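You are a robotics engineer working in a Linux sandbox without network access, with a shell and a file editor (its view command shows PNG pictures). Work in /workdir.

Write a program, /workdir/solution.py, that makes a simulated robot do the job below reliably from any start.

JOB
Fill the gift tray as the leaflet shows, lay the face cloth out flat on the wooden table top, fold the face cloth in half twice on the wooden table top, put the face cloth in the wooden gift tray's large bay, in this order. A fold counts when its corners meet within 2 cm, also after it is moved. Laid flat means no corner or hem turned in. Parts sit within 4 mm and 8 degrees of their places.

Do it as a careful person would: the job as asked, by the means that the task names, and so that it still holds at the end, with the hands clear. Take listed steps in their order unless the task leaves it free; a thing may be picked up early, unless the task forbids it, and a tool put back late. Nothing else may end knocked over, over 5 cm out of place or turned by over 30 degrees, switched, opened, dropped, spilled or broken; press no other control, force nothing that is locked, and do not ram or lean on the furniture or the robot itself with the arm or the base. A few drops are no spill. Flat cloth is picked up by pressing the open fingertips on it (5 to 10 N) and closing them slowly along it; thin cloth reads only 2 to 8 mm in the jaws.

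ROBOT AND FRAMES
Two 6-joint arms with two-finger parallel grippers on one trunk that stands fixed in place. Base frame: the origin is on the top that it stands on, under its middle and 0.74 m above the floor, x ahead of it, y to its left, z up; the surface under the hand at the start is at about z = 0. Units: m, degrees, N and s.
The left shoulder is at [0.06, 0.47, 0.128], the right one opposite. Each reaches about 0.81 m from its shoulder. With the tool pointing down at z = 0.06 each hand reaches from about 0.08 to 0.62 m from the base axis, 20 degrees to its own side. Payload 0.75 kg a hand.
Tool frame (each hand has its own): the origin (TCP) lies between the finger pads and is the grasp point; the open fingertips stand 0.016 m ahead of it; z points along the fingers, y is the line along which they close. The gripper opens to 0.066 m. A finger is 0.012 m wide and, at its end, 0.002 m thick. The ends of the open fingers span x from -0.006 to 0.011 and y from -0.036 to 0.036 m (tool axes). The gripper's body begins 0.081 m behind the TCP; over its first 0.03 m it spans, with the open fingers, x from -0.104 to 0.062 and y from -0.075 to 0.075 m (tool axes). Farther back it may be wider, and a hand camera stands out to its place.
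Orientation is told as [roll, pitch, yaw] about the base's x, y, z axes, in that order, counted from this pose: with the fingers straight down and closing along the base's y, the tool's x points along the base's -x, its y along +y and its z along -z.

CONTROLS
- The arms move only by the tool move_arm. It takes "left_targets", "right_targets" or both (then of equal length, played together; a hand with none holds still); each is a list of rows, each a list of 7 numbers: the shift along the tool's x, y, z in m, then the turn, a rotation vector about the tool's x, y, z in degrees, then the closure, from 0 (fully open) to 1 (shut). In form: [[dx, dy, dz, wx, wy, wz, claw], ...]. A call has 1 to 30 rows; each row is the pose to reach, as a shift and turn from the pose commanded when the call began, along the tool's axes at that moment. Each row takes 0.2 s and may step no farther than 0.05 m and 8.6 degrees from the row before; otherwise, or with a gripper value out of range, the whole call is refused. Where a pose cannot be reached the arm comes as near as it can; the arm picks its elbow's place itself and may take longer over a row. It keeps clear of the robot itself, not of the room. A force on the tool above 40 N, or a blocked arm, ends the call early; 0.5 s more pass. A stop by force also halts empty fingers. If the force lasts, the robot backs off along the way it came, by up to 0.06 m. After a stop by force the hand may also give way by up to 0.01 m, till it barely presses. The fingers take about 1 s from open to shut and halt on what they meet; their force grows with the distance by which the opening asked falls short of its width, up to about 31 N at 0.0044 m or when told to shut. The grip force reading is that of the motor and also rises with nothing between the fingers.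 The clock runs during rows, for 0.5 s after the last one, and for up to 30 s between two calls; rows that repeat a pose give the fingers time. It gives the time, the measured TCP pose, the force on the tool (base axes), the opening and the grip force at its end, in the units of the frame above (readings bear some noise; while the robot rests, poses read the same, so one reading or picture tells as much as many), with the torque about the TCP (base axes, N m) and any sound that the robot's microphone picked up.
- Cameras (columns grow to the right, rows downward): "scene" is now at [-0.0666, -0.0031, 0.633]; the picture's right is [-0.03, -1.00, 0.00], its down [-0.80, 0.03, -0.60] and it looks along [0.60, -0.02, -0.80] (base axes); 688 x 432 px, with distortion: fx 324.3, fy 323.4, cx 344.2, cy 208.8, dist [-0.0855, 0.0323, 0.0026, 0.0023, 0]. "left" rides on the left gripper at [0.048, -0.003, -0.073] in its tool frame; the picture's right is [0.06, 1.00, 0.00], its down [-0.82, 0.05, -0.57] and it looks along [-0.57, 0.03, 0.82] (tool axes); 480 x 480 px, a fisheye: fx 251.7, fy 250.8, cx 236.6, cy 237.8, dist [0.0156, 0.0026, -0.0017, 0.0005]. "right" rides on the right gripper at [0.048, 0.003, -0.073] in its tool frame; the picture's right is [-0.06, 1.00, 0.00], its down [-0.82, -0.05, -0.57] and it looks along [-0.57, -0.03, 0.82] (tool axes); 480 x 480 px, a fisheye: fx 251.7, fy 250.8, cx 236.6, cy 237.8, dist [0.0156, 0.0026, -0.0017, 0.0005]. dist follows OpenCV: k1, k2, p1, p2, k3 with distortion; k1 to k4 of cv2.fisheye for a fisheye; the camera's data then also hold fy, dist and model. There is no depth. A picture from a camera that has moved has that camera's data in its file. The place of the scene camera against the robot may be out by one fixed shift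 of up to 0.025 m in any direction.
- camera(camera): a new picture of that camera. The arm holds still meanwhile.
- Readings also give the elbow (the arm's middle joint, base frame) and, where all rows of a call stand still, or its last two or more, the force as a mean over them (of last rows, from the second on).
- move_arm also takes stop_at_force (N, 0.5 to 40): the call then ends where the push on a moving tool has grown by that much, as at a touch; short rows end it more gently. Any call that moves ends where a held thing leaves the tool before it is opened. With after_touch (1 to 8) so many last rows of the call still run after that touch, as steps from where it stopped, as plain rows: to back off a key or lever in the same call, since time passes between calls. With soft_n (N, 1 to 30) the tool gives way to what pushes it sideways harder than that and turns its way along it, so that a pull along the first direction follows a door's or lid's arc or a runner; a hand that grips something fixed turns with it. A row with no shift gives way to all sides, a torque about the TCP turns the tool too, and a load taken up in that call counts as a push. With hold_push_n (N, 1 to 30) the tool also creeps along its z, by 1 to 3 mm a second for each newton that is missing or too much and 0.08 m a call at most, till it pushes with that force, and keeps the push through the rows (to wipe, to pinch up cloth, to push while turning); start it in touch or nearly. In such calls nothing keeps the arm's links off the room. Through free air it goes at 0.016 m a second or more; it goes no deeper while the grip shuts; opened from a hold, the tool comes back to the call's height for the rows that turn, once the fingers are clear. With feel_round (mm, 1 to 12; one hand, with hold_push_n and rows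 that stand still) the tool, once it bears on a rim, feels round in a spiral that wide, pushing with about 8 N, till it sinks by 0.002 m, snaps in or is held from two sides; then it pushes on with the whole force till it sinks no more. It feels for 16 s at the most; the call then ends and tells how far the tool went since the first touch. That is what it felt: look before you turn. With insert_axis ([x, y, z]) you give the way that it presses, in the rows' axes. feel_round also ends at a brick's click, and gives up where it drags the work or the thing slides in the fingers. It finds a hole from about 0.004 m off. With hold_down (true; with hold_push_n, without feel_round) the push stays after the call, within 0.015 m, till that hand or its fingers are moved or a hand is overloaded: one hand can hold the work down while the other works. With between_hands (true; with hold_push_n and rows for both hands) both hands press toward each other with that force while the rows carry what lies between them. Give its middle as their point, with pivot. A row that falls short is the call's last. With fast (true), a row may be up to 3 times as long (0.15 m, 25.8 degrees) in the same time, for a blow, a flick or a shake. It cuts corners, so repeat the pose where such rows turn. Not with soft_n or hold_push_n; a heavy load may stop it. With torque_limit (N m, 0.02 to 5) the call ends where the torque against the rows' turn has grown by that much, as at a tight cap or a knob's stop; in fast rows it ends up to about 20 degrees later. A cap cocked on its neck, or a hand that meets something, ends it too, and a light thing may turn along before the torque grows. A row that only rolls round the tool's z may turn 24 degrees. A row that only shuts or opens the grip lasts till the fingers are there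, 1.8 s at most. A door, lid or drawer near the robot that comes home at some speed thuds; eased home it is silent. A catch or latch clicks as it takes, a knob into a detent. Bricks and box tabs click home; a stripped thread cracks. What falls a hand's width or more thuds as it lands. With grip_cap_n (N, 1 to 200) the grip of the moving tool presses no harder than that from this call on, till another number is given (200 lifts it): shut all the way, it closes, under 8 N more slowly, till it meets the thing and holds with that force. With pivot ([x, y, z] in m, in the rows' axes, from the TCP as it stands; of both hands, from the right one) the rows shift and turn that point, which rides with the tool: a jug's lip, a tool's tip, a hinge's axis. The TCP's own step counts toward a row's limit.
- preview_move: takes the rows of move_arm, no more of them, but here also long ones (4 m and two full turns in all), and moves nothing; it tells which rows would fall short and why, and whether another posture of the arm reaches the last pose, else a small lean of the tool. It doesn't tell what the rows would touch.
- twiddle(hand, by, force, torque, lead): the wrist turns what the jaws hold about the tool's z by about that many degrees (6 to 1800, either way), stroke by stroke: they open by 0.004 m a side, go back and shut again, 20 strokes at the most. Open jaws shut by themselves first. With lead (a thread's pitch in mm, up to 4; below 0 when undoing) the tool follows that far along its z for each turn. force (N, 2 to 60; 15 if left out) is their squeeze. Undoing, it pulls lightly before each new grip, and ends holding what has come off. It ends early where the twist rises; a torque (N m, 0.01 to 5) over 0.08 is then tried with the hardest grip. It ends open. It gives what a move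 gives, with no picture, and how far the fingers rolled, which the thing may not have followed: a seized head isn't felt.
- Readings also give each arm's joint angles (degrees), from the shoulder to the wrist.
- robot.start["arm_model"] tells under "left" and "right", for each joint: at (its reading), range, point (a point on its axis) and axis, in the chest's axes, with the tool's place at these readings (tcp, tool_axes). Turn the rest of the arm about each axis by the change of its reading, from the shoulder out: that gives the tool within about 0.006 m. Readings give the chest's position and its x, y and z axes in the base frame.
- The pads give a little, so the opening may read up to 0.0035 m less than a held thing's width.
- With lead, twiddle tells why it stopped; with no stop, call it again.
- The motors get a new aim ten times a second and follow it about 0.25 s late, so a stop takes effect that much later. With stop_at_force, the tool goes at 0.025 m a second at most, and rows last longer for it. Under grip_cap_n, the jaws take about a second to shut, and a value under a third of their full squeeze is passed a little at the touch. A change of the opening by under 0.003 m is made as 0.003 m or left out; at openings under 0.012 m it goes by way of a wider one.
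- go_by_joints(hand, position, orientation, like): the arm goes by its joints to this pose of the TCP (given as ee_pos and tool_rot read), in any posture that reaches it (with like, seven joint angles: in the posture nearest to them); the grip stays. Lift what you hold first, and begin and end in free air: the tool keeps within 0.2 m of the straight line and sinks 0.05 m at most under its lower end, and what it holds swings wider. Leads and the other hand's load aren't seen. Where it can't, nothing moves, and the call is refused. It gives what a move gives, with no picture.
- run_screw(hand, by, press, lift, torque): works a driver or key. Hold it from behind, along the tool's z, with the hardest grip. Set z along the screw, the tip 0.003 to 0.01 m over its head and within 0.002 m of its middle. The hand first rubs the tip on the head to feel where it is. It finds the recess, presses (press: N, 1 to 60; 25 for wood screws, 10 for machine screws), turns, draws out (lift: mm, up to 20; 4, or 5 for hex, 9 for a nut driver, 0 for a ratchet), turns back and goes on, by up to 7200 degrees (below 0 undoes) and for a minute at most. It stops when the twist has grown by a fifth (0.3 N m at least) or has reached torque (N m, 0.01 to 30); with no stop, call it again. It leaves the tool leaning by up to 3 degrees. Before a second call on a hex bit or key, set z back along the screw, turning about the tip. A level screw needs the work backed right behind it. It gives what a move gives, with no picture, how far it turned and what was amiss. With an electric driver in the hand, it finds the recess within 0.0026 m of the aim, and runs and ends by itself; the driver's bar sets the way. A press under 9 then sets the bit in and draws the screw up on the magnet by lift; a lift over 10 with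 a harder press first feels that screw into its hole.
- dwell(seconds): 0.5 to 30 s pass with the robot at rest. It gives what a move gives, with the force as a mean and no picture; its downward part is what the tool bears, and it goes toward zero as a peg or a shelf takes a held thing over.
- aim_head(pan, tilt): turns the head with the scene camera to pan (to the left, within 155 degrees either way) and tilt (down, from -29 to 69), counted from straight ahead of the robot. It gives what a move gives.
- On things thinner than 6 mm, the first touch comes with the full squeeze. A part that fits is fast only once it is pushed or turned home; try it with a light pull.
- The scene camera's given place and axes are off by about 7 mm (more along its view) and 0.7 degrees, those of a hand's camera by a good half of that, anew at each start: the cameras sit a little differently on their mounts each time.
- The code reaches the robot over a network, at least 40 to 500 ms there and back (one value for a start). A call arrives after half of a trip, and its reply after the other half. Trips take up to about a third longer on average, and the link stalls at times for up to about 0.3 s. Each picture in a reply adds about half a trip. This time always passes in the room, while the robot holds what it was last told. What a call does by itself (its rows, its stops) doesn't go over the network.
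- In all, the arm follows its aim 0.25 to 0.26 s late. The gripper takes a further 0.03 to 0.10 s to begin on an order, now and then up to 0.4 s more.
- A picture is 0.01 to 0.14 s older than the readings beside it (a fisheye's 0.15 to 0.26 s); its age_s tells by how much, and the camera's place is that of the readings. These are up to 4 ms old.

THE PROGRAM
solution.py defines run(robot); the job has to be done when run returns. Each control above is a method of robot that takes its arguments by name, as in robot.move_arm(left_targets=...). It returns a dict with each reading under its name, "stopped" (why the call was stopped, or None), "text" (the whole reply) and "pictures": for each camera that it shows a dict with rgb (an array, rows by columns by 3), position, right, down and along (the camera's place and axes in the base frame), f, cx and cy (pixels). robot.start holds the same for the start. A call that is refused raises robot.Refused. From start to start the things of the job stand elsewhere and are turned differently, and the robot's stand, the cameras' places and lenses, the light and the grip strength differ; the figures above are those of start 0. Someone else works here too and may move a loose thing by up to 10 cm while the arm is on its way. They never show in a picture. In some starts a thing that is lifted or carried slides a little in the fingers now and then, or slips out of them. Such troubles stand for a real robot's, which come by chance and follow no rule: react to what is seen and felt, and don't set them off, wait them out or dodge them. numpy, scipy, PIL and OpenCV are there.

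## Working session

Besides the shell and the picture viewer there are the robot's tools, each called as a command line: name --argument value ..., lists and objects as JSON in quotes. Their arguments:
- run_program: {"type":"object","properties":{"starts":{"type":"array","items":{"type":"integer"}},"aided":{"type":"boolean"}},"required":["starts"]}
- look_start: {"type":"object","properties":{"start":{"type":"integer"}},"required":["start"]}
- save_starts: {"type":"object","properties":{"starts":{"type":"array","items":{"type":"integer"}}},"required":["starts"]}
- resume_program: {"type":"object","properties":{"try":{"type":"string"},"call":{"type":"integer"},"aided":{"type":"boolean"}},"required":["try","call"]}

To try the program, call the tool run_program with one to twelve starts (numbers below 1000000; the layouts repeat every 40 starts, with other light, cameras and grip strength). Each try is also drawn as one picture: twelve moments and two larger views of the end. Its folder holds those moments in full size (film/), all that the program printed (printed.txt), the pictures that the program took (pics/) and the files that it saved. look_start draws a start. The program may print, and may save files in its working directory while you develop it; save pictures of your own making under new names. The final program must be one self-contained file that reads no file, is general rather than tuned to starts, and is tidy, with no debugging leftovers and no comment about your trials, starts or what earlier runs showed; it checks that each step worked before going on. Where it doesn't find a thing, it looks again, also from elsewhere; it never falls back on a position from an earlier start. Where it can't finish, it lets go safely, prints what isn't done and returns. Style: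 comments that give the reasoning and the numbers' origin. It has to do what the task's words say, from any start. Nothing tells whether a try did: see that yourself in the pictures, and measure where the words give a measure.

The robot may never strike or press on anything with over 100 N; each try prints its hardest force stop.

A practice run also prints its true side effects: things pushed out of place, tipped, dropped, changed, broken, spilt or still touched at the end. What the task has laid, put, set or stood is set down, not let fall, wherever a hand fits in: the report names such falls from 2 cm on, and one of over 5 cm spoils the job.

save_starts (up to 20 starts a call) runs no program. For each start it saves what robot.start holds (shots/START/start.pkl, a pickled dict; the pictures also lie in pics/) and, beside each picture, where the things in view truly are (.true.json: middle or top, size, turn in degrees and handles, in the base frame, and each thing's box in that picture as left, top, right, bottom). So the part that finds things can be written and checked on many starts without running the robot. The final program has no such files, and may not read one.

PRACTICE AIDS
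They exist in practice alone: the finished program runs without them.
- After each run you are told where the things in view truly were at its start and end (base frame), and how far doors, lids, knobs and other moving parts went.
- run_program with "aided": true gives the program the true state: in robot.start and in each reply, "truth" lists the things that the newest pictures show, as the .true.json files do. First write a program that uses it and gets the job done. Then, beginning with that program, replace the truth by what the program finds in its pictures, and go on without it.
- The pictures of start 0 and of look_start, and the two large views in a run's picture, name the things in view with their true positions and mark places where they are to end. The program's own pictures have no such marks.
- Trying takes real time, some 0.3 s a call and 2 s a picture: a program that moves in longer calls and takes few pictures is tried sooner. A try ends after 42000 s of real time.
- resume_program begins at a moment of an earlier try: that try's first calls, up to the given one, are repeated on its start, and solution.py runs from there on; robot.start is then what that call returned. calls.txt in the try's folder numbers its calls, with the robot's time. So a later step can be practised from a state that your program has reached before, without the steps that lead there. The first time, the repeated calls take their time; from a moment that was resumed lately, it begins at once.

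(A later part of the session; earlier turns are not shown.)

run_program --starts '[122,155,101,107,128,120,127,135,153,157,131,124]' --aided true

```text
start 122: the program ran to its end; ended at 407 s after 295 calls; force stops 0; side effects: none; picture: runs/106_start122/film.png
truly, at the start (base frame, m): wooden gift tray middle [0.316, 0.34, 0.018], turned -90.0 degrees; slatted soap dish middle [0.486, 0.435, 0.024], turned -90.0 degrees; blossom bath soap middle [0.486, 0.345, 0.021], turned -90.0 degrees; hand balm tin middle [0.365, 0.549, 0.017], turned -16.0 degrees; face cloth middle [0.472, -0.449, 0.007], its own corners [[0.483, -0.5, 0.008], [0.672, -0.513, 0.024], [0.385, -0.462, 0.008], [0.296, -0.353, 0.003]], 62% lying open; wooden table top top [0.346, 0.02, 0.0], turned -90.0 degrees; wooden gift tray's large bay top [0.316, 0.387, 0.006], turned -90.0 degrees; gift board middle [0.486, 0.35, 0.004], turned -90.0 degrees
truly, at the end (base frame, m): wooden gift tray middle [0.316, 0.34, 0.018], turned -90.0 degrees; slatted soap dish middle [0.352, 0.24, 0.022], turned -90.0 degrees; blossom bath soap middle [0.352, 0.24, 0.045], turned -90.0 degrees; hand balm tin middle [0.259, 0.239, 0.023], turned -13.0 degrees; face cloth middle [0.319, 0.391, 0.019], its own corners [[0.241, 0.332, 0.031], [0.23, 0.336, 0.022], [0.233, 0.337, 0.015], [0.247, 0.332, 0.009]], 26% lying open; wooden table top top [0.346, 0.02, 0.0], turned -90.0 degrees; wooden gift tray's large bay top [0.316, 0.387, 0.006], turned -90.0 degrees; bath gift leaflet middle [0.636, 0.45, 0.133], turned -90.0 degrees; gift board middle [0.486, 0.35, 0.004], turned -90.0 degrees; microwave door middle [0.346, -0.904, 0.311], turned to 0.0 degrees (shut 0.0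, open 100.0)
truly, parts that move: microwave door turns from 0 (shut) to 100 (open) degrees: 0 at the start, 0 to 0 on the way, 0 at the end
The gift tray is filled, with the folded face cloth in its large bay.

start 155: the program ran to its end; ended at 384 s after 255 calls; force stops 0; side effects: none; picture: runs/106_start155/film.png
truly, at the start (base frame, m): wooden gift tray middle [0.311, 0.374, 0.018], turned 92.0 degrees; slatted soap dish middle [0.486, 0.535, 0.024], turned -90.0 degrees; blossom bath soap middle [0.486, 0.445, 0.021], turned -90.0 degrees; hand balm tin middle [0.475, 0.38, 0.025], turned 170.0 degrees; face cloth middle [0.414, -0.384, 0.007], its own corners [[0.399, -0.434, 0.008], [0.559, -0.535, 0.024], [0.33, -0.354, 0.008], [0.304, -0.216, 0.003]], 62% lying open; wooden table top top [0.346, 0.12, 0.0], turned -90.0 degrees; wooden gift tray's large bay top [0.313, 0.327, 0.006], turned 92.0 degrees; gift board middle [0.486, 0.45, 0.004], turned -90.0 degrees
truly, at the end (base frame, m): wooden gift tray middle [0.311, 0.374, 0.018], turned 92.0 degrees; slatted soap dish middle [0.27, 0.472, 0.022], turned -88.0 degrees; blossom bath soap middle [0.27, 0.471, 0.045], turned -88.0 degrees; hand balm tin middle [0.363, 0.477, 0.023], turned 173.0 degrees; face cloth middle [0.316, 0.324, 0.019], its own corners [[0.24, 0.264, 0.03], [0.231, 0.265, 0.021], [0.232, 0.265, 0.015], [0.247, 0.262, 0.009]], 26% lying open; wooden table top top [0.346, 0.12, 0.0], turned -90.0 degrees; wooden gift tray's large bay top [0.313, 0.327, 0.006], turned 92.0 degrees; microwave door middle [0.346, -0.804, 0.311], turned to 0.0 degrees (shut 0.0, open 100.0); gift board middle [0.486, 0.45, 0.004], turned -90.0 degrees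; bath gift leaflet middle [0.649, 0.556, 0.133], turned -89.0 degrees; top left sink unit drawer middle [0.375, -0.891, 0.047], slid to 0.0 (shut 0.0, open 0.475)
truly, parts that move: microwave door turns from 0 (shut) to 100 (open) degrees: 0 at the start, 0 to 0 on the way, 0 at the end; microwave turntable turns from 0 (shut) to 90 (open) degrees: 0 at the start, 0 to 0 on the way, 0 at the end; top left sink unit drawer slides from 0 (shut) to 475 (open) mm: 0 at the start, 0 to 0 on the way, 0 at the end
The gift tray is filled, with the folded face cloth in its large bay.

start 101: the program ran to its end; ended at 347 s after 255 calls; force stops 0; side effects: none; picture: runs/106_start101/film.png
truly, at the start (base frame, m): wooden gift tray middle [0.312, 0.37, 0.018], turned -91.0 degrees; slatted soap dish middle [0.486, 0.485, 0.024], turned -90.0 degrees; blossom bath soap middle [0.486, 0.395, 0.021], turned -90.0 degrees; hand balm tin middle [0.473, 0.274, 0.025], turned -45.0 degrees; face cloth middle [0.463, -0.382, 0.007], its own corners [[0.467, -0.433, 0.008], [0.652, -0.47, 0.024], [0.374, -0.383, 0.008], [0.3, -0.264, 0.003]], 62% lying open; wooden table top top [0.346, 0.07, 0.0], turned -90.0 degrees; wooden gift tray's large bay top [0.313, 0.417, 0.006], turned -91.0 degrees; gift board middle [0.486, 0.4, 0.004], turned -90.0 degrees; bath gift leaflet middle [0.636, 0.5, 0.133], turned -90.0 degrees
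truly, at the end (base frame, m): wooden gift tray middle [0.312, 0.37, 0.018], turned -91.0 degrees; slatted soap dish middle [0.344, 0.27, 0.022], turned -91.0 degrees; blossom bath soap middle [0.344, 0.269, 0.045], turned -91.0 degrees; hand balm tin middle [0.253, 0.271, 0.023], turned -36.0 degrees; face cloth middle [0.313, 0.417, 0.019], its own corners [[0.236, 0.358, 0.032], [0.224, 0.363, 0.021], [0.225, 0.365, 0.015], [0.24, 0.358, 0.009]], 27% lying open; wooden table top top [0.346, 0.07, 0.0], turned -90.0 degrees; wooden gift tray's large bay top [0.313, 0.417, 0.006], turned -91.0 degrees; microwave door middle [0.346, -0.854, 0.311], turned to 0.0 degrees (shut 0.0, open 100.0); gift board middle [0.486, 0.4, 0.004], turned -90.0 degrees; bath gift leaflet middle [0.636, 0.5, 0.133], turned -90.0 degrees
truly, parts that move: microwave door turns from 0 (shut) to 100 (open) degrees: 0 at the start, 0 to 0 on the way, 0 at the end
The gift tray is filled, with the folded face cloth in its large bay.

start 107: the program ran to its end; ended at 359 s after 258 calls; force stops 0; side effects: none; picture: runs/106_start107/film.png
truly, at the start (base frame, m): wooden gift tray middle [0.316, 0.44, 0.018], turned -90.0 degrees; slatted soap dish middle [0.486, 0.535, 0.024], turned -90.0 degrees; blossom bath soap middle [0.475, 0.454, 0.021], turned -163.0 degrees; hand balm tin middle [0.363, 0.171, 0.017], turned -132.0 degrees; face cloth middle [0.496, -0.347, 0.007], its own corners [[0.489, -0.398, 0.008], [0.663, -0.473, 0.024], [0.409, -0.33, 0.008], [0.361, -0.198, 0.003]], 62% lying open; wooden table top top [0.346, 0.12, 0.0], turned -90.0 degrees; wooden gift tray's large bay top [0.316, 0.487, 0.006], turned -90.0 degrees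; gift board middle [0.486, 0.45, 0.004], turned -90.0 degrees; bath gift leaflet middle [0.636, 0.556, 0.133], turned -90.0 degrees
truly, at the end (base frame, m): wooden gift tray middle [0.314, 0.441, 0.018], turned -91.0 degrees; slatted soap dish middle [0.348, 0.339, 0.022], turned -91.0 degrees; blossom bath soap middle [0.348, 0.341, 0.045], turned -91.0 degrees; hand balm tin middle [0.256, 0.342, 0.023], turned -100.0 degrees; face cloth middle [0.318, 0.489, 0.02], its own corners [[0.242, 0.441, 0.029], [0.229, 0.431, 0.021], [0.228, 0.436, 0.015], [0.239, 0.44, 0.009]], 27% lying open; wooden table top top [0.346, 0.12, 0.0], turned -90.0 degrees; wooden gift tray's large bay top [0.314, 0.488, 0.006], turned -91.0 degrees; microwave door middle [0.346, -0.804, 0.311], turned to 0.0 degrees (shut 0.0, open 100.0); gift board middle [0.486, 0.45, 0.004], turned -90.0 degrees; microwave turntable middle [0.512, -0.812, 0.219], turned to 0.0 degrees (shut 0.0, open 90.0); bath gift leaflet middle [0.636, 0.556, 0.133], turned -90.0 degrees; top left sink unit drawer middle [0.375, -0.891, 0.047], slid to 0.0 (shut 0.0, open 0.475)
truly, parts that move: microwave door turns from 0 (shut) to 100 (open) degrees: 0 at the start, 0 to 0 on the way, 0 at the end; microwave turntable turns from 0 (shut) to 90 (open) degrees: 0 at the start, 0 to 0 on the way, 0 at the end; top left sink unit drawer slides from 0 (shut) to 475 (open) mm: 0 at the start, 0 to 0 on the way, 0 at the end
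The gift tray is filled, with the folded face cloth in its large bay.

start 128: the program ran to its end; ended at 343 s after 235 calls; force stops 0; side effects: none; picture: runs/106_start128/film.png
truly, at the start (base frame, m): wooden gift tray middle [0.316, 0.39, 0.018], turned -90.0 degrees; slatted soap dish middle [0.486, 0.485, 0.024], turned -90.0 degrees; blossom bath soap middle [0.486, 0.395, 0.021], turned -90.0 degrees; hand balm tin middle [0.469, 0.248, 0.021], turned 28.0 degrees; face cloth middle [0.39, -0.416, 0.007], its own corners [[0.381, -0.468, 0.008], [0.551, -0.55, 0.024], [0.304, -0.395, 0.008], [0.262, -0.261, 0.003]], 62% lying open; wooden table top top [0.346, 0.07, 0.0], turned -90.0 degrees; wooden gift tray's large bay top [0.316, 0.437, 0.006], turned -90.0 degrees; gift board middle [0.486, 0.4, 0.004], turned -90.0 degrees; bath gift leaflet middle [0.636, 0.5, 0.133], turned -90.0 degrees
truly, at the end (base frame, m): wooden gift tray middle [0.316, 0.39, 0.018], turned -90.0 degrees; slatted soap dish middle [0.351, 0.29, 0.022], turned -90.0 degrees; blossom bath soap middle [0.352, 0.29, 0.045], turned -90.0 degrees; hand balm tin middle [0.26, 0.289, 0.023], turned 28.0 degrees; face cloth middle [0.316, 0.428, 0.019], its own corners [[0.237, 0.388, 0.029], [0.223, 0.378, 0.026], [0.225, 0.378, 0.015], [0.239, 0.374, 0.009]], 27% lying open; wooden table top top [0.346, 0.07, 0.0], turned -90.0 degrees; wooden gift tray's large bay top [0.316, 0.437, 0.006], turned -90.0 degrees; microwave door middle [0.346, -0.854, 0.311], turned to 0.0 degrees (shut 0.0, open 100.0); gift board middle [0.486, 0.4, 0.004], turned -90.0 degrees; bath gift leaflet middle [0.636, 0.5, 0.133], turned -90.0 degrees
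truly, parts that move: microwave door turns from 0 (shut) to 100 (open) degrees: 0 at the start, 0 to 0 on the way, 0 at the end
The gift tray is filled, with the folded face cloth in its large bay.

start 120: the program ran to its end; ended at 400 s after 288 calls; force stops 0; side effects: none; picture: runs/106_start120/film.png
truly, at the start (base frame, m): wooden gift tray middle [0.31, 0.455, 0.018], turned -90.0 degrees; slatted soap dish middle [0.486, 0.535, 0.024], turned -90.0 degrees; blossom bath soap middle [0.486, 0.445, 0.021], turned -90.0 degrees; hand balm tin middle [0.479, 0.377, 0.025], turned -112.0 degrees; face cloth middle [0.468, -0.38, 0.007], its own corners [[0.454, -0.43, 0.008], [0.617, -0.527, 0.024], [0.384, -0.352, 0.008], [0.354, -0.215, 0.003]], 63% lying open; wooden table top top [0.346, 0.12, 0.0], turned -90.0 degrees; wooden gift tray's large bay top [0.31, 0.502, 0.006], turned -90.0 degrees; gift board middle [0.486, 0.45, 0.004], turned -90.0 degrees; bath gift leaflet middle [0.636, 0.55, 0.133], turned -90.0 degrees
truly, at the end (base frame, m): wooden gift tray middle [0.314, 0.455, 0.018], turned -90.0 degrees; slatted soap dish middle [0.35, 0.355, 0.022], turned -89.0 degrees; blossom bath soap middle [0.351, 0.354, 0.045], turned -90.0 degrees; hand balm tin middle [0.257, 0.355, 0.023], turned -110.0 degrees; face cloth middle [0.316, 0.509, 0.019], its own corners [[0.245, 0.445, 0.031], [0.224, 0.458, 0.017], [0.233, 0.452, 0.017], [0.24, 0.453, 0.009]], 27% lying open; wooden table top top [0.346, 0.12, 0.0], turned -90.0 degrees; wooden gift tray's large bay top [0.313, 0.502, 0.006], turned -90.0 degrees; microwave door middle [0.346, -0.804, 0.311], turned to 0.0 degrees (shut 0.0, open 100.0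); gift board middle [0.486, 0.45, 0.004], turned -90.0 degrees; microwave turntable middle [0.511, -0.812, 0.219], turned to 0.0 degrees (shut 0.0, open 90.0); bath gift leaflet middle [0.636, 0.55, 0.133], turned -90.0 degrees; top left sink unit drawer middle [0.375, -0.891, 0.047], slid to 0.0 (shut 0.0, open 0.475)
truly, parts that move: microwave door turns from 0 (shut) to 100 (open) degrees: 0 at the start, 0 to 0 on the way, 0 at the end; top left sink unit drawer slides from 0 (shut) to 475 (open) mm: 0 at the start, 0 to 0 on the way, 0 at the end; microwave turntable turns from 0 (shut) to 90 (open) degrees: 0 at the start, 0 to 0 on the way, 0 at the end
The gift tray is filled, with the folded face cloth in its large bay.

start 127: the program ran to its end; ended at 373 s after 280 calls; force stops 0; side effects: none; picture: runs/106_start127/film.png
truly, at the start (base frame, m): wooden gift tray middle [0.313, 0.457, 0.018], turned -90.0 degrees; slatted soap dish middle [0.486, 0.535, 0.024], turned -90.0 degrees; blossom bath soap middle [0.486, 0.445, 0.021], turned -90.0 degrees; hand balm tin middle [0.485, 0.304, 0.022], turned 140.0 degrees; face cloth middle [0.493, -0.362, 0.007], its own corners [[0.492, -0.414, 0.008], [0.672, -0.471, 0.024], [0.405, -0.354, 0.008], [0.345, -0.227, 0.003]], 62% lying open; wooden table top top [0.346, 0.12, 0.0], turned -90.0 degrees; wooden gift tray's large bay top [0.313, 0.504, 0.006], turned -90.0 degrees; gift board middle [0.486, 0.45, 0.004], turned -90.0 degrees; bath gift leaflet middle [0.64, 0.553, 0.133], turned -91.0 degrees
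truly, at the end (base frame, m): wooden gift tray middle [0.314, 0.457, 0.018], turned -90.0 degrees; slatted soap dish middle [0.349, 0.357, 0.022], turned -90.0 degrees; blossom bath soap middle [0.347, 0.357, 0.045], turned -90.0 degrees; hand balm tin middle [0.257, 0.357, 0.023], turned 138.0 degrees; face cloth middle [0.315, 0.507, 0.019], its own corners [[0.234, 0.455, 0.031], [0.224, 0.46, 0.023], [0.223, 0.46, 0.016], [0.236, 0.454, 0.009]], 27% lying open; wooden table top top [0.346, 0.12, 0.0], turned -90.0 degrees; wooden gift tray's large bay top [0.315, 0.504, 0.006], turned -90.0 degrees; microwave door middle [0.346, -0.804, 0.311], turned to 0.0 degrees (shut 0.0, open 100.0); gift board middle [0.486, 0.45, 0.004], turned -90.0 degrees; bath gift leaflet middle [0.64, 0.553, 0.133], turned -91.0 degrees
truly, parts that move: top left sink unit drawer slides from 0 (shut) to 475 (open) mm: 0 at the start, 0 to 0 on the way, 0 at the end; microwave door turns from 0 (shut) to 100 (open) degrees: 0 at the start, 0 to 0 on the way, 0 at the end
The gift tray is filled, with the folded face cloth in its large bay.

start 135: the program ran to its end; ended at 408 s after 266 calls; force stops 0; side effects: none; picture: runs/106_start135/film.png
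truly, at the start (base frame, m): wooden gift tray middle [0.309, 0.446, 0.018], turned -93.0 degrees; slatted soap dish middle [0.486, 0.535, 0.024], turned -90.0 degrees; blossom bath soap middle [0.486, 0.445, 0.021], turned -90.0 degrees; hand balm tin middle [0.491, 0.267, 0.017], turned -52.0 degrees; face cloth middle [0.49, -0.331, 0.007], its own corners [[0.474, -0.381, 0.008], [0.634, -0.483, 0.024], [0.406, -0.3, 0.008], [0.381, -0.162, 0.003]], 62% lying open; wooden table top top [0.346, 0.12, 0.0], turned -90.0 degrees; wooden gift tray's large bay top [0.311, 0.493, 0.006], turned -93.0 degrees; gift board middle [0.486, 0.45, 0.004], turned -90.0 degrees; bath gift leaflet middle [0.636, 0.55, 0.133], turned -90.0 degrees
truly, at the end (base frame, m): wooden gift tray middle [0.308, 0.447, 0.018], turned -93.0 degrees; slatted soap dish middle [0.338, 0.345, 0.022], turned -93.0 degrees; blossom bath soap middle [0.338, 0.345, 0.045], turned -94.0 degrees; hand balm tin middle [0.246, 0.35, 0.023], turned -53.0 degrees; face cloth middle [0.317, 0.499, 0.019], its own corners [[0.238, 0.444, 0.03], [0.227, 0.445, 0.022], [0.23, 0.447, 0.015], [0.24, 0.443, 0.009]], 27% lying open; wooden table top top [0.346, 0.12, 0.0], turned -90.0 degrees; wooden gift tray's large bay top [0.31, 0.494, 0.006], turned -93.0 degrees; microwave door middle [0.346, -0.804, 0.311], turned to 0.0 degrees (shut 0.0, open 100.0); gift board middle [0.486, 0.45, 0.004], turned -90.0 degrees; microwave turntable middle [0.511, -0.812, 0.219], turned to 0.0 degrees (shut 0.0, open 90.0); bath gift leaflet middle [0.636, 0.55, 0.133], turned -90.0 degrees; top left sink unit drawer middle [0.375, -0.891, 0.047], slid to 0.0 (shut 0.0, open 0.475)
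truly, parts that move: microwave door turns from 0 (shut) to 100 (open) degrees: 0 at the start, 0 to 0 on the way, 0 at the end; top left sink unit drawer slides from 0 (shut) to 475 (open) mm: 0 at the start, 0 to 0 on the way, 0 at the end; microwave turntable turns from 0 (shut) to 90 (open) degrees: 0 at the start, 0 to 0 on the way, 0 at the end
The gift tray is filled, with the folded face cloth in its large bay.

start 153: the program ran to its end; ended at 402 s after 253 calls; force stops 0; side effects: none; picture: runs/106_start153/film.png
truly, at the start (base frame, m): wooden gift tray middle [0.316, 0.34, 0.018], turned -90.0 degrees; slatted soap dish middle [0.486, 0.435, 0.024], turned -90.0 degrees; blossom bath soap middle [0.476, 0.332, 0.021], turned 104.0 degrees; hand balm tin middle [0.468, 0.232, 0.025], turned -146.0 degrees; face cloth middle [0.409, -0.477, 0.007], its own corners [[0.414, -0.529, 0.008], [0.6, -0.563, 0.024], [0.32, -0.48, 0.008], [0.244, -0.362, 0.003]], 62% lying open; wooden table top top [0.346, 0.02, 0.0], turned -90.0 degrees; wooden gift tray's large bay top [0.316, 0.387, 0.006], turned -90.0 degrees; gift board middle [0.486, 0.35, 0.004], turned -90.0 degrees; bath gift leaflet middle [0.636, 0.45, 0.133], turned -90.0 degrees
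truly, at the end (base frame, m): wooden gift tray middle [0.316, 0.34, 0.018], turned -90.0 degrees; slatted soap dish middle [0.352, 0.241, 0.022], turned -90.0 degrees; blossom bath soap middle [0.353, 0.24, 0.045], turned 90.0 degrees; hand balm tin middle [0.26, 0.239, 0.023], turned -137.0 degrees; face cloth middle [0.319, 0.38, 0.019], its own corners [[0.242, 0.318, 0.033], [0.228, 0.315, 0.018], [0.244, 0.316, 0.013], [0.258, 0.314, 0.009]], 27% lying open; wooden table top top [0.346, 0.02, 0.0], turned -90.0 degrees; wooden gift tray's large bay top [0.316, 0.387, 0.006], turned -90.0 degrees; bath gift leaflet middle [0.636, 0.45, 0.133], turned -90.0 degrees; gift board middle [0.486, 0.35, 0.004], turned -90.0 degrees; microwave door middle [0.346, -0.904, 0.311], turned to 0.0 degrees (shut 0.0, open 100.0)
truly, parts that move: microwave door turns from 0 (shut) to 100 (open) degrees: 0 at the start, 0 to 0 on the way, 0 at the end
The gift tray is filled, with the folded face cloth in its large bay.

start 157: the program ran to its end; ended at 548 s after 336 calls; force stops 0; side effects: none; picture: runs/106_start157/film.png
truly, at the start (base frame, m): wooden gift tray middle [0.308, 0.438, 0.018], turned -93.0 degrees; slatted soap dish middle [0.486, 0.535, 0.024], turned -90.0 degrees; blossom bath soap middle [0.486, 0.445, 0.021], turned -90.0 degrees; hand balm tin middle [0.486, 0.377, 0.025], turned -120.0 degrees; face cloth middle [0.419, -0.39, 0.007], its own corners [[0.413, -0.442, 0.008], [0.589, -0.513, 0.024], [0.332, -0.375, 0.008], [0.281, -0.244, 0.003]], 62% lying open; wooden table top top [0.346, 0.12, 0.0], turned -90.0 degrees; wooden gift tray's large bay top [0.311, 0.485, 0.006], turned -93.0 degrees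; gift board middle [0.486, 0.45, 0.004], turned -90.0 degrees
truly, at the end (base frame, m): wooden gift tray middle [0.308, 0.438, 0.018], turned -93.0 degrees; slatted soap dish middle [0.339, 0.337, 0.022], turned -93.0 degrees; blossom bath soap middle [0.337, 0.337, 0.045], turned -93.0 degrees; hand balm tin middle [0.248, 0.341, 0.023], turned -118.0 degrees; face cloth middle [0.313, 0.492, 0.019], its own corners [[0.232, 0.437, 0.033], [0.221, 0.442, 0.023], [0.225, 0.444, 0.015], [0.235, 0.441, 0.009]], 27% lying open; wooden table top top [0.346, 0.12, 0.0], turned -90.0 degrees; wooden gift tray's large bay top [0.311, 0.485, 0.006], turned -93.0 degrees; microwave door middle [0.346, -0.804, 0.311], turned to 0.0 degrees (shut 0.0, open 100.0); gift board middle [0.486, 0.45, 0.004], turned -90.0 degrees; microwave turntable middle [0.511, -0.812, 0.219], turned to 0.0 degrees (shut 0.0, open 90.0); bath gift leaflet middle [0.636, 0.55, 0.133], turned -90.0 degrees
truly, parts that move: microwave door turns from 0 (shut) to 100 (open) degrees: 0 at the start, 0 to 0 on the way, 0 at the end; top left sink unit drawer slides from 0 (shut) to 475 (open) mm: 0 at the start, 0 to 0 on the way, 0 at the end; microwave turntable turns from 0 (shut) to 90 (open) degrees: 0 at the start, 0 to 0 on the way, 0 at the end
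The gift tray is filled, with the folded face cloth in its large bay.

start 131: the program ran to its end; ended at 318 s after 251 calls; force stops 0; side effects: none; picture: runs/106_start131/film.png
truly, at the start (base frame, m): wooden gift tray middle [0.309, 0.423, 0.018], turned -88.0 degrees; slatted soap dish middle [0.486, 0.535, 0.024], turned -90.0 degrees; blossom bath soap middle [0.486, 0.445, 0.021], turned -90.0 degrees; hand balm tin middle [0.432, 0.208, 0.017], turned -79.0 degrees; face cloth middle [0.463, -0.336, 0.007], its own corners [[0.469, -0.388, 0.008], [0.656, -0.419, 0.024], [0.374, -0.341, 0.008], [0.297, -0.224, 0.003]], 62% lying open; wooden table top top [0.346, 0.12, 0.0], turned -90.0 degrees; wooden gift tray's large bay top [0.307, 0.47, 0.006], turned -88.0 degrees; gift board middle [0.486, 0.45, 0.004], turned -90.0 degrees; bath gift leaflet middle [0.636, 0.55, 0.133], turned -90.0 degrees
truly, at the end (base frame, m): wooden gift tray middle [0.308, 0.423, 0.018], turned -88.0 degrees; slatted soap dish middle [0.347, 0.325, 0.022], turned -88.0 degrees; blossom bath soap middle [0.347, 0.326, 0.045], turned -88.0 degrees; hand balm tin middle [0.255, 0.321, 0.023], turned -64.0 degrees; face cloth middle [0.308, 0.466, 0.019], its own corners [[0.236, 0.399, 0.032], [0.224, 0.402, 0.023], [0.227, 0.405, 0.016], [0.238, 0.401, 0.009]], 26% lying open; wooden table top top [0.346, 0.12, 0.0], turned -90.0 degrees; wooden gift tray's large bay top [0.307, 0.47, 0.006], turned -88.0 degrees; microwave door middle [0.346, -0.804, 0.311], turned to 0.0 degrees (shut 0.0, open 100.0); gift board middle [0.486, 0.45, 0.004], turned -90.0 degrees; bath gift leaflet middle [0.636, 0.55, 0.133], turned -90.0 degrees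; top left sink unit drawer middle [0.375, -0.891, 0.047], slid to 0.0 (shut 0.0, open 0.475)
truly, parts that move: microwave door turns from 0 (shut) to 100 (open) degrees: 0 at the start, 0 to 0 on the way, 0 at the end; microwave turntable turns from 0 (shut) to 90 (open) degrees: 0 at the start, 0 to 0 on the way, 0 at the end; top left sink unit drawer slides from 0 (shut) to 475 (open) mm: 0 at the start, 0 to 0 on the way, 0 at the end
The gift tray is filled, with the folded face cloth in its large bay.

start 124: the program ran to its end; ended at 370 s after 269 calls; force stops 0; side effects: none; picture: runs/106_start124/film.png
truly, at the start (base frame, m): wooden gift tray middle [0.316, 0.44, 0.018], turned -90.0 degrees; slatted soap dish middle [0.486, 0.535, 0.024], turned -90.0 degrees; blossom bath soap middle [0.486, 0.445, 0.021], turned -90.0 degrees; hand balm tin middle [0.513, 0.206, 0.017], turned 143.0 degrees; face cloth middle [0.466, -0.383, 0.007], its own corners [[0.457, -0.434, 0.008], [0.628, -0.515, 0.024], [0.38, -0.362, 0.008], [0.337, -0.228, 0.003]], 62% lying open; wooden table top top [0.346, 0.12, 0.0], turned -90.0 degrees; wooden gift tray's large bay top [0.316, 0.487, 0.006], turned -90.0 degrees; gift board middle [0.486, 0.45, 0.004], turned -90.0 degrees; bath gift leaflet middle [0.643, 0.548, 0.133], turned -89.0 degrees
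truly, at the end (base frame, m): wooden gift tray middle [0.316, 0.44, 0.018], turned -90.0 degrees; slatted soap dish middle [0.351, 0.34, 0.022], turned -90.0 degrees; blossom bath soap middle [0.35, 0.339, 0.045], turned -90.0 degrees; hand balm tin middle [0.26, 0.339, 0.023], turned 151.0 degrees; face cloth middle [0.316, 0.489, 0.019], its own corners [[0.242, 0.425, 0.032], [0.23, 0.428, 0.022], [0.235, 0.432, 0.015], [0.243, 0.429, 0.009]], 27% lying open; wooden table top top [0.346, 0.12, 0.0], turned -90.0 degrees; wooden gift tray's large bay top [0.316, 0.487, 0.006], turned -90.0 degrees; microwave door middle [0.346, -0.804, 0.311], turned to 0.0 degrees (shut 0.0, open 100.0); gift board middle [0.486, 0.45, 0.004], turned -90.0 degrees; microwave turntable middle [0.511, -0.812, 0.219], turned to 0.0 degrees (shut 0.0, open 90.0); bath gift leaflet middle [0.643, 0.548, 0.133], turned -89.0 degrees
truly, parts that move: microwave door turns from 0 (shut) to 100 (open) degrees: 0 at the start, 0 to 0 on the way, 0 at the end; top left sink unit drawer slides from 0 (shut) to 475 (open) mm: 0 at the start, 0 to 0 on the way, 0 at the end; microwave turntable turns from 0 (shut) to 90 (open) degrees: 0 at the start, 0 to 0 on the way, 0 at the end
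The gift tray is filled, with the folded face cloth in its large bay.
```

```bash
cd /workdir; python3 tmp/fs.py 106; python3 tmp/fs.py 091 087; cat tmp/sh.py; ls runs/106_start153 | tail -30
```

```text
106/101  F1 w(  5,  5) L( -3,  7) R(  2, 10) | F2 w(  8) c0( -4, -1) c1( -5,  9) c2( -7,  7) max 10 | ST w( 20) d0(  4,  5) d2( 14,  8) max 17  
106/107  F1 w(  5,  5) L( -7,  6) R( -3,  9) | F2 w(  8) c0( -4, -2) c1(-10, 10) c2(-10,  6) max 14 | ST w( 19) d0(  5, -1) d2(  6,  5) max 16 regrip slip [24.3 23.8] 
106/120  F1 w(  5,  5) L( -5, -0) R(  1,  4) | F2 w( 12) c0( -5, -5) c1( -3, 14) c2( -7, -0) max 19 | ST w( 21) d0( -3,  0) d2(  6,  7) max 25 regrip None [12.8] 
106/122  F1 w(  5,  6) L( -2,  9) R( -1, 10) | F2 w(  8) c0( -1,  1) c1( -2, 14) c2( -4, 10) max 14 | ST w( 19) d0(  1,  5) d2(  9,  4) max 17  
106/124  F1 w(  5,  5) L( -2,  4) R(  1,  8) | F2 w( 10) c0( -9, -2) c1( -9, 10) c2( -5,  4) max 13 | ST w( 18) d0(  5,  3) d2(  8,  4) max 13 regrip None [11.4] 
106/127  F1 w(  5,  7) L( -1,  9) R(  1, 13) | F2 w(  8) c0( -2, -1) c1( -2,  8) c2( -4, 10) max 11 | ST w( 20) d0(  3,  3) d2( 10,  3) max 14  
106/128  F1 w(  5,  6) L( -3,  8) R( -6, 10) | F2 w( 13) c0(  1, -4) c1( -5, 11) c2( -5,  8) max 16 | ST w( 19) d0( 13,  6) d2(  9,  6) max 17 regrip None [14.0] 
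106/131  F1 w(  4,  5) L(  1,  8) R( -2, 10) | F2 w(  9) c0( -2,  4) c1( -2, 15) c2( -3,  8) max 15 | ST w( 18) d0( -0, -2) d2(  7,  3) max 14 regrip slip [6.7 6.7] 
106/135  F1 w(  5,  5) L( -3,  7) R( -4, 11) | F2 w(  8) c0( -1, -2) c1( -5, 10) c2( -7,  7) max 13 | ST w( 20) d0(  2,  4) d2( 11,  3) max 13  
106/153  F1 w(  5,  5) L( -2,  8) R( -1,  8) | F2 w( 12) c0(  1, 13) c1( -5, 25) c2( -4,  9) max 25 | ST w( 19) d0(  3,  3) d2(  6,  5) max 30 regrip None [11.9] 
106/155  F1 w(  5,  6) L( -1, 11) R( -1, 12) | F2 w(  8) c0(  0,  3) c1( -3, 14) c2( -4, 11) max 14 | ST w( 20) d0(  2,  4) d2(  7,  4) max 16  
106/157  F1 w(  5,  6) L(  1,  8) R( -2, 10) | F2 w(  9) c0(  0,  3) c1(  0, 16) c2( -3,  8) max 16 | ST w( 18) d0( -4,  0) d2(  6,  2) max 14  
f1L ( -2,  7)+-(  2,  3) f1R ( -1, 10)+-(  2,  2) e2 ( -2,  1)+-(  3,  5) c1 ( -4, 13)+-(  3,  4) st (  3,  2)+-(  4,  2) end ( 15, 17)+-(  4,  5)
091/53   F1 w(  5,  5) L( -1,  9) R( -3, 13) | F2 w(  8) c0(  1,  1) c1( -3, 12) c2( -3,  9) max 12 | ST w( 22) d0(  7,  1) d2(  4,  1) max 12 regrip slip [24.2 23.9] 
091/56   F1 w(  6,  6) L( -1, 10) R( -2, 10) | F2 w(  8) c0( -1,  6) c1( -4, 17) c2( -4, 10) max 17 | ST w( 16) d0(  2, -0) d2(  6, -2) max 11 regrip slip [25.9] 
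091/59     the tin was not found  the tin was not found  the tin was not found  the tin was not foun
091/60   F1 w(  5,  7) L( -3,  9) R( -4, 12) | F2 w(  8) c0(  9,  3) c1(  2, 15) c2( -5,  9) max 15 | ST w( 23) d0(  3,  5) d2(  6,  4) max 17  
091/62   F1 w(  5,  7) L( -4,  7) R( -2, 12) | F2 w(  7) c0( -4, -1) c1( -5, 11) c2( -6,  8) max 12 | ST w( 20) d0(  4,  3) d2( 10,  4) max 13 regrip None [5.2 11.3] 
091/65   F1 w(  5,  5) L(  2,  6) R(  3, 12) | F2 w(  9) c0( -1, -2) c1(  7, 12) c2( -3,  6) max 16 | ST w( 14) d0(  5,  7) d2(  8,  4) max 18 regrip None [12.6] regrip slip [25.5] 
091/68   F1 w(  5,  6) L( -2, 11) R( -6, 11) | F2 w( 11) c0(  6, -2) c1(  3, 12) c2( -5,  8) max 15 | ST w( 20) d0(  8, -1) d2(  6, -1) max 16 regrip None [12.2] 
091/69   F1 w(  5,  5) L(  3,  9) R(  1, 14) | F2 w(  7) c0(  5,  8) c1(  6, 12) c2( -1,  9) max 13 | ST w( 17) d0( -1, -3) d2(  7, -1) max 17  
091/73   F1 w(  5,  6) L(  0,  9) R( -4, 10) | F2 w(  9) c0(  2, -1) c1( -2, 12) c2( -3,  9) max 14 | ST w( 20) d0(  1,  0) d2(  3, -5) max  7  
091/74   F1 w(  5,  6) L(  1,  7) R( -0, 12) | F2 w( 11) c0(  6, -3) c1(  7, 11) c2( -2,  7) max 14 | ST w( 18) d0(  5, -1) d2(  7,  0) max 13 regrip None [13.5] 
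091/75   F1 w(  5,  5) L( -1, 10) R( -1, 11) | F2 w( 12) c0(  3, -1) c1(  0, 14) c2( -5, 10) max 15 | ST w( 21) d0(  6,  7) d2(  3,  8) max 18 regrip None [14.3] 
091/79   F1 w(  5,  5) L( -1,  9) R( -6, 11) | F2 w(  8) c0(  6,  7) c1(  2, 18) c2( -4,  9) max 18 | ST w( 20) d0( -1, -2) d2(  3,  1) max 15  
087/41   F1 w(  5,  5) L( -3,  9) R(  0, 11) | F2 w(  8) c0( -5,  1) c1( -7, 12) c2( -5,  9) max 14 | ST w( 21) d0(  4,  3) d2(  8, -3) max 10  
087/42   F1 w(  5,  5) L( -8,  4) R(  4, 10) | F2 w(  8) c0(-10, -6) c1( -9,  4) c2(-11,  5) max 12 | ST w( 21) d0( 15,  3) d2( 11,  4) max 13  
087/43   F1 w(  5,  5) L( -3,  7) R(  0, 12) | F2 w( 12) c0(  0,  0) c1(  1, 12) c2( -6,  6) max 12 | ST w( 23) d0(  5,  4) d2( 10,  8) max 17 regrip None [13.3] 
087/44   F1 w(  5,  6) L( -3,  5) R(  1,  7) | F2 w( 11) c0( -8,  9) c1(-10, 21) c2( -7,  6) max 23 | ST w( 18) d0(  7, -1) d2( 12,  2) max 18  
087/45   F1 w(  5,  6) L( -8,  9) R( -6,  9) | F2 w( 13) c0( -0,  2) c1( -4, 21) c2(-12,  7) max 21 | ST w( 20) d0( -2, -7) d2( -0, -7) max 16 regrip None [14.4] 
087/46   F1 w(  4,  7) L( -2,  8) R( -0, 13) | F2 w( 12) c0(  2, -1) c1(  2, 14) c2( -5,  7) max 15 | ST w( 19) d0( -1,  0) d2(  5, -1) max  8 regrip None [14.3] 
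087/47   F1 w(  5,  5) L( -5,  7) R(  2,  8) | F2 w(  8) c0( -6, -1) c1( -6, 12) c2( -8,  8) max 13 | ST w( 17) d0(  2,  4) d2(  4,  3) max 12  
087/48   F1 w(  5,  5) L( -3,  8) R(-14,  5) | F2 w(  8) c0(  9, -5) c1(  2, 15) c2( -6,  6) max 21 | ST w( 22) d0( 11,  5) d2(  7,  3) max 21 regrip None [14.4]  the pinch has missed a layer
087/49   F1 w(  6,  5) L( -1,  4) R( -1, 11) | F2 w( 11) c0(  2, -4) c1(  3, 11) c2( -6,  3) max 15 | ST w( 22) d0(  5,  2) d2(  8,  4) max 15 regrip None [12.9] 
087/50   F1 w(  6,  6) L( -4,  6) R( -3, 12) | F2 w(  8) c0( -5, -3) c1( -9,  8) c2( -8,  6) max 12 | ST w( 22) d0(  0,  9) d2(  8, 12) max 18 sweep  the face cloth was not held
087/51   F1 w(  5,  5) L( -7,  8) R(  4, 10) | F2 w(  9) c0( -8, -0) c1(-10, 11) c2( -9,  8) max 15 | ST w( 19) d0(  7,  9) d2(  7,  8) max 16  
087/52   F1 w(  5,  5) L( -9,  9) R( -4, 11) | F2 w(  7) c0( -8, -3) c1(-14,  9) c2(-12,  8) max 16 | ST w( 17) d0(  0,  1) d2( -0, -0) max 16 regrip slip [9.2] 
f1L ( -3,  8)+-(  3,  2) f1R ( -2, 11)+-(  4,  2) e2 ( -0,  0)+-(  6,  4) c1 ( -2, 13)+-(  6,  4) st (  4,  2)+-(  4,  4) end ( 15, 15)+-(  3,  3)
import sys; sys.path.insert(0,'/workdir/tmp')
from cr import *
# sh.py tags cols run... : rectified head pictures at REL tags
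tags=sys.argv[1].split(','); cols=int(sys.argv[2]); ims=[]
for run in sys.argv[3:]:
    d='/workdir/runs/'+run; R=recs(d); body=pickle.load(open(d+'/cp_cal.pkl','rb'))[1][0]
    for t in tags:
        n=[int(l.split()[0]) for l in open(d+'/log.txt') if 'REL '+t+' ' in l][-1]
        while not (R[n][0]=='camera' and R[n][1]['camera']=='scene'): n-=1
        r=R[n][2]; v=View(r['pictures']['scene']); v.T=body.scene_pose; v=balance(v); C=np.array(cloth(r)['own_corners'])
        k=0.001; m=(0.30,-0.06) if C[0,1]<0.2 else (0.31,0.44); N=185
        g=np.stack(np.meshgrid(np.arange(-N,N),np.arange(-N,N)),-1); P=np.dstack([m[0]-g[...,1]*k,m[1]-g[...,0]*k,np.full(g.shape[:2],0.006 if t=='step0' else 0.012)])
        im=np.clip(v.sample(v.project(P)),0,255).astype(np.uint8)[:,:,::-1].copy()
        for i,p in enumerate(C): cv2.circle(im,(int(round(N-(p[1]-m[1])/k)),int(round(N-(p[0]-m[0])/k))),2,[(0,255,0),(0,0,255),(255,255,0),(0,255,255)][i],-1)
        cv2.putText(im,run+' '+t,(4,14),0,.5,(0,0,0),1); ims.append(im)
while len(ims)%cols: ims.append(ims[0]*0)
cv2.imwrite('/workdir/tmp/m.png',np.vstack([np.hstack(ims[i:i+cols]) for i in range(0,len(ims),cols)]))
k122_tin.jpg
k125_tin.jpg
k128_tin.jpg
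k132_tin.jpg
k135_soap.jpg
k135_tin.jpg
k139_over.jpg
k142_right.jpg
k154_over.jpg
k157_left.jpg
k158_right.jpg
k178_over.jpg
k179_over.jpg
k182_left.jpg
k183_right.jpg
k196_left.jpg
k197_right.jpg
k207_over.jpg
k210_right.jpg
k221_right.jpg
k230_over.jpg
k233_left.jpg
k246_bay.jpg
k249_soap.jpg
k249_tin.jpg
log.txt
pics
printed.txt
rec.pkl
solution.py
```

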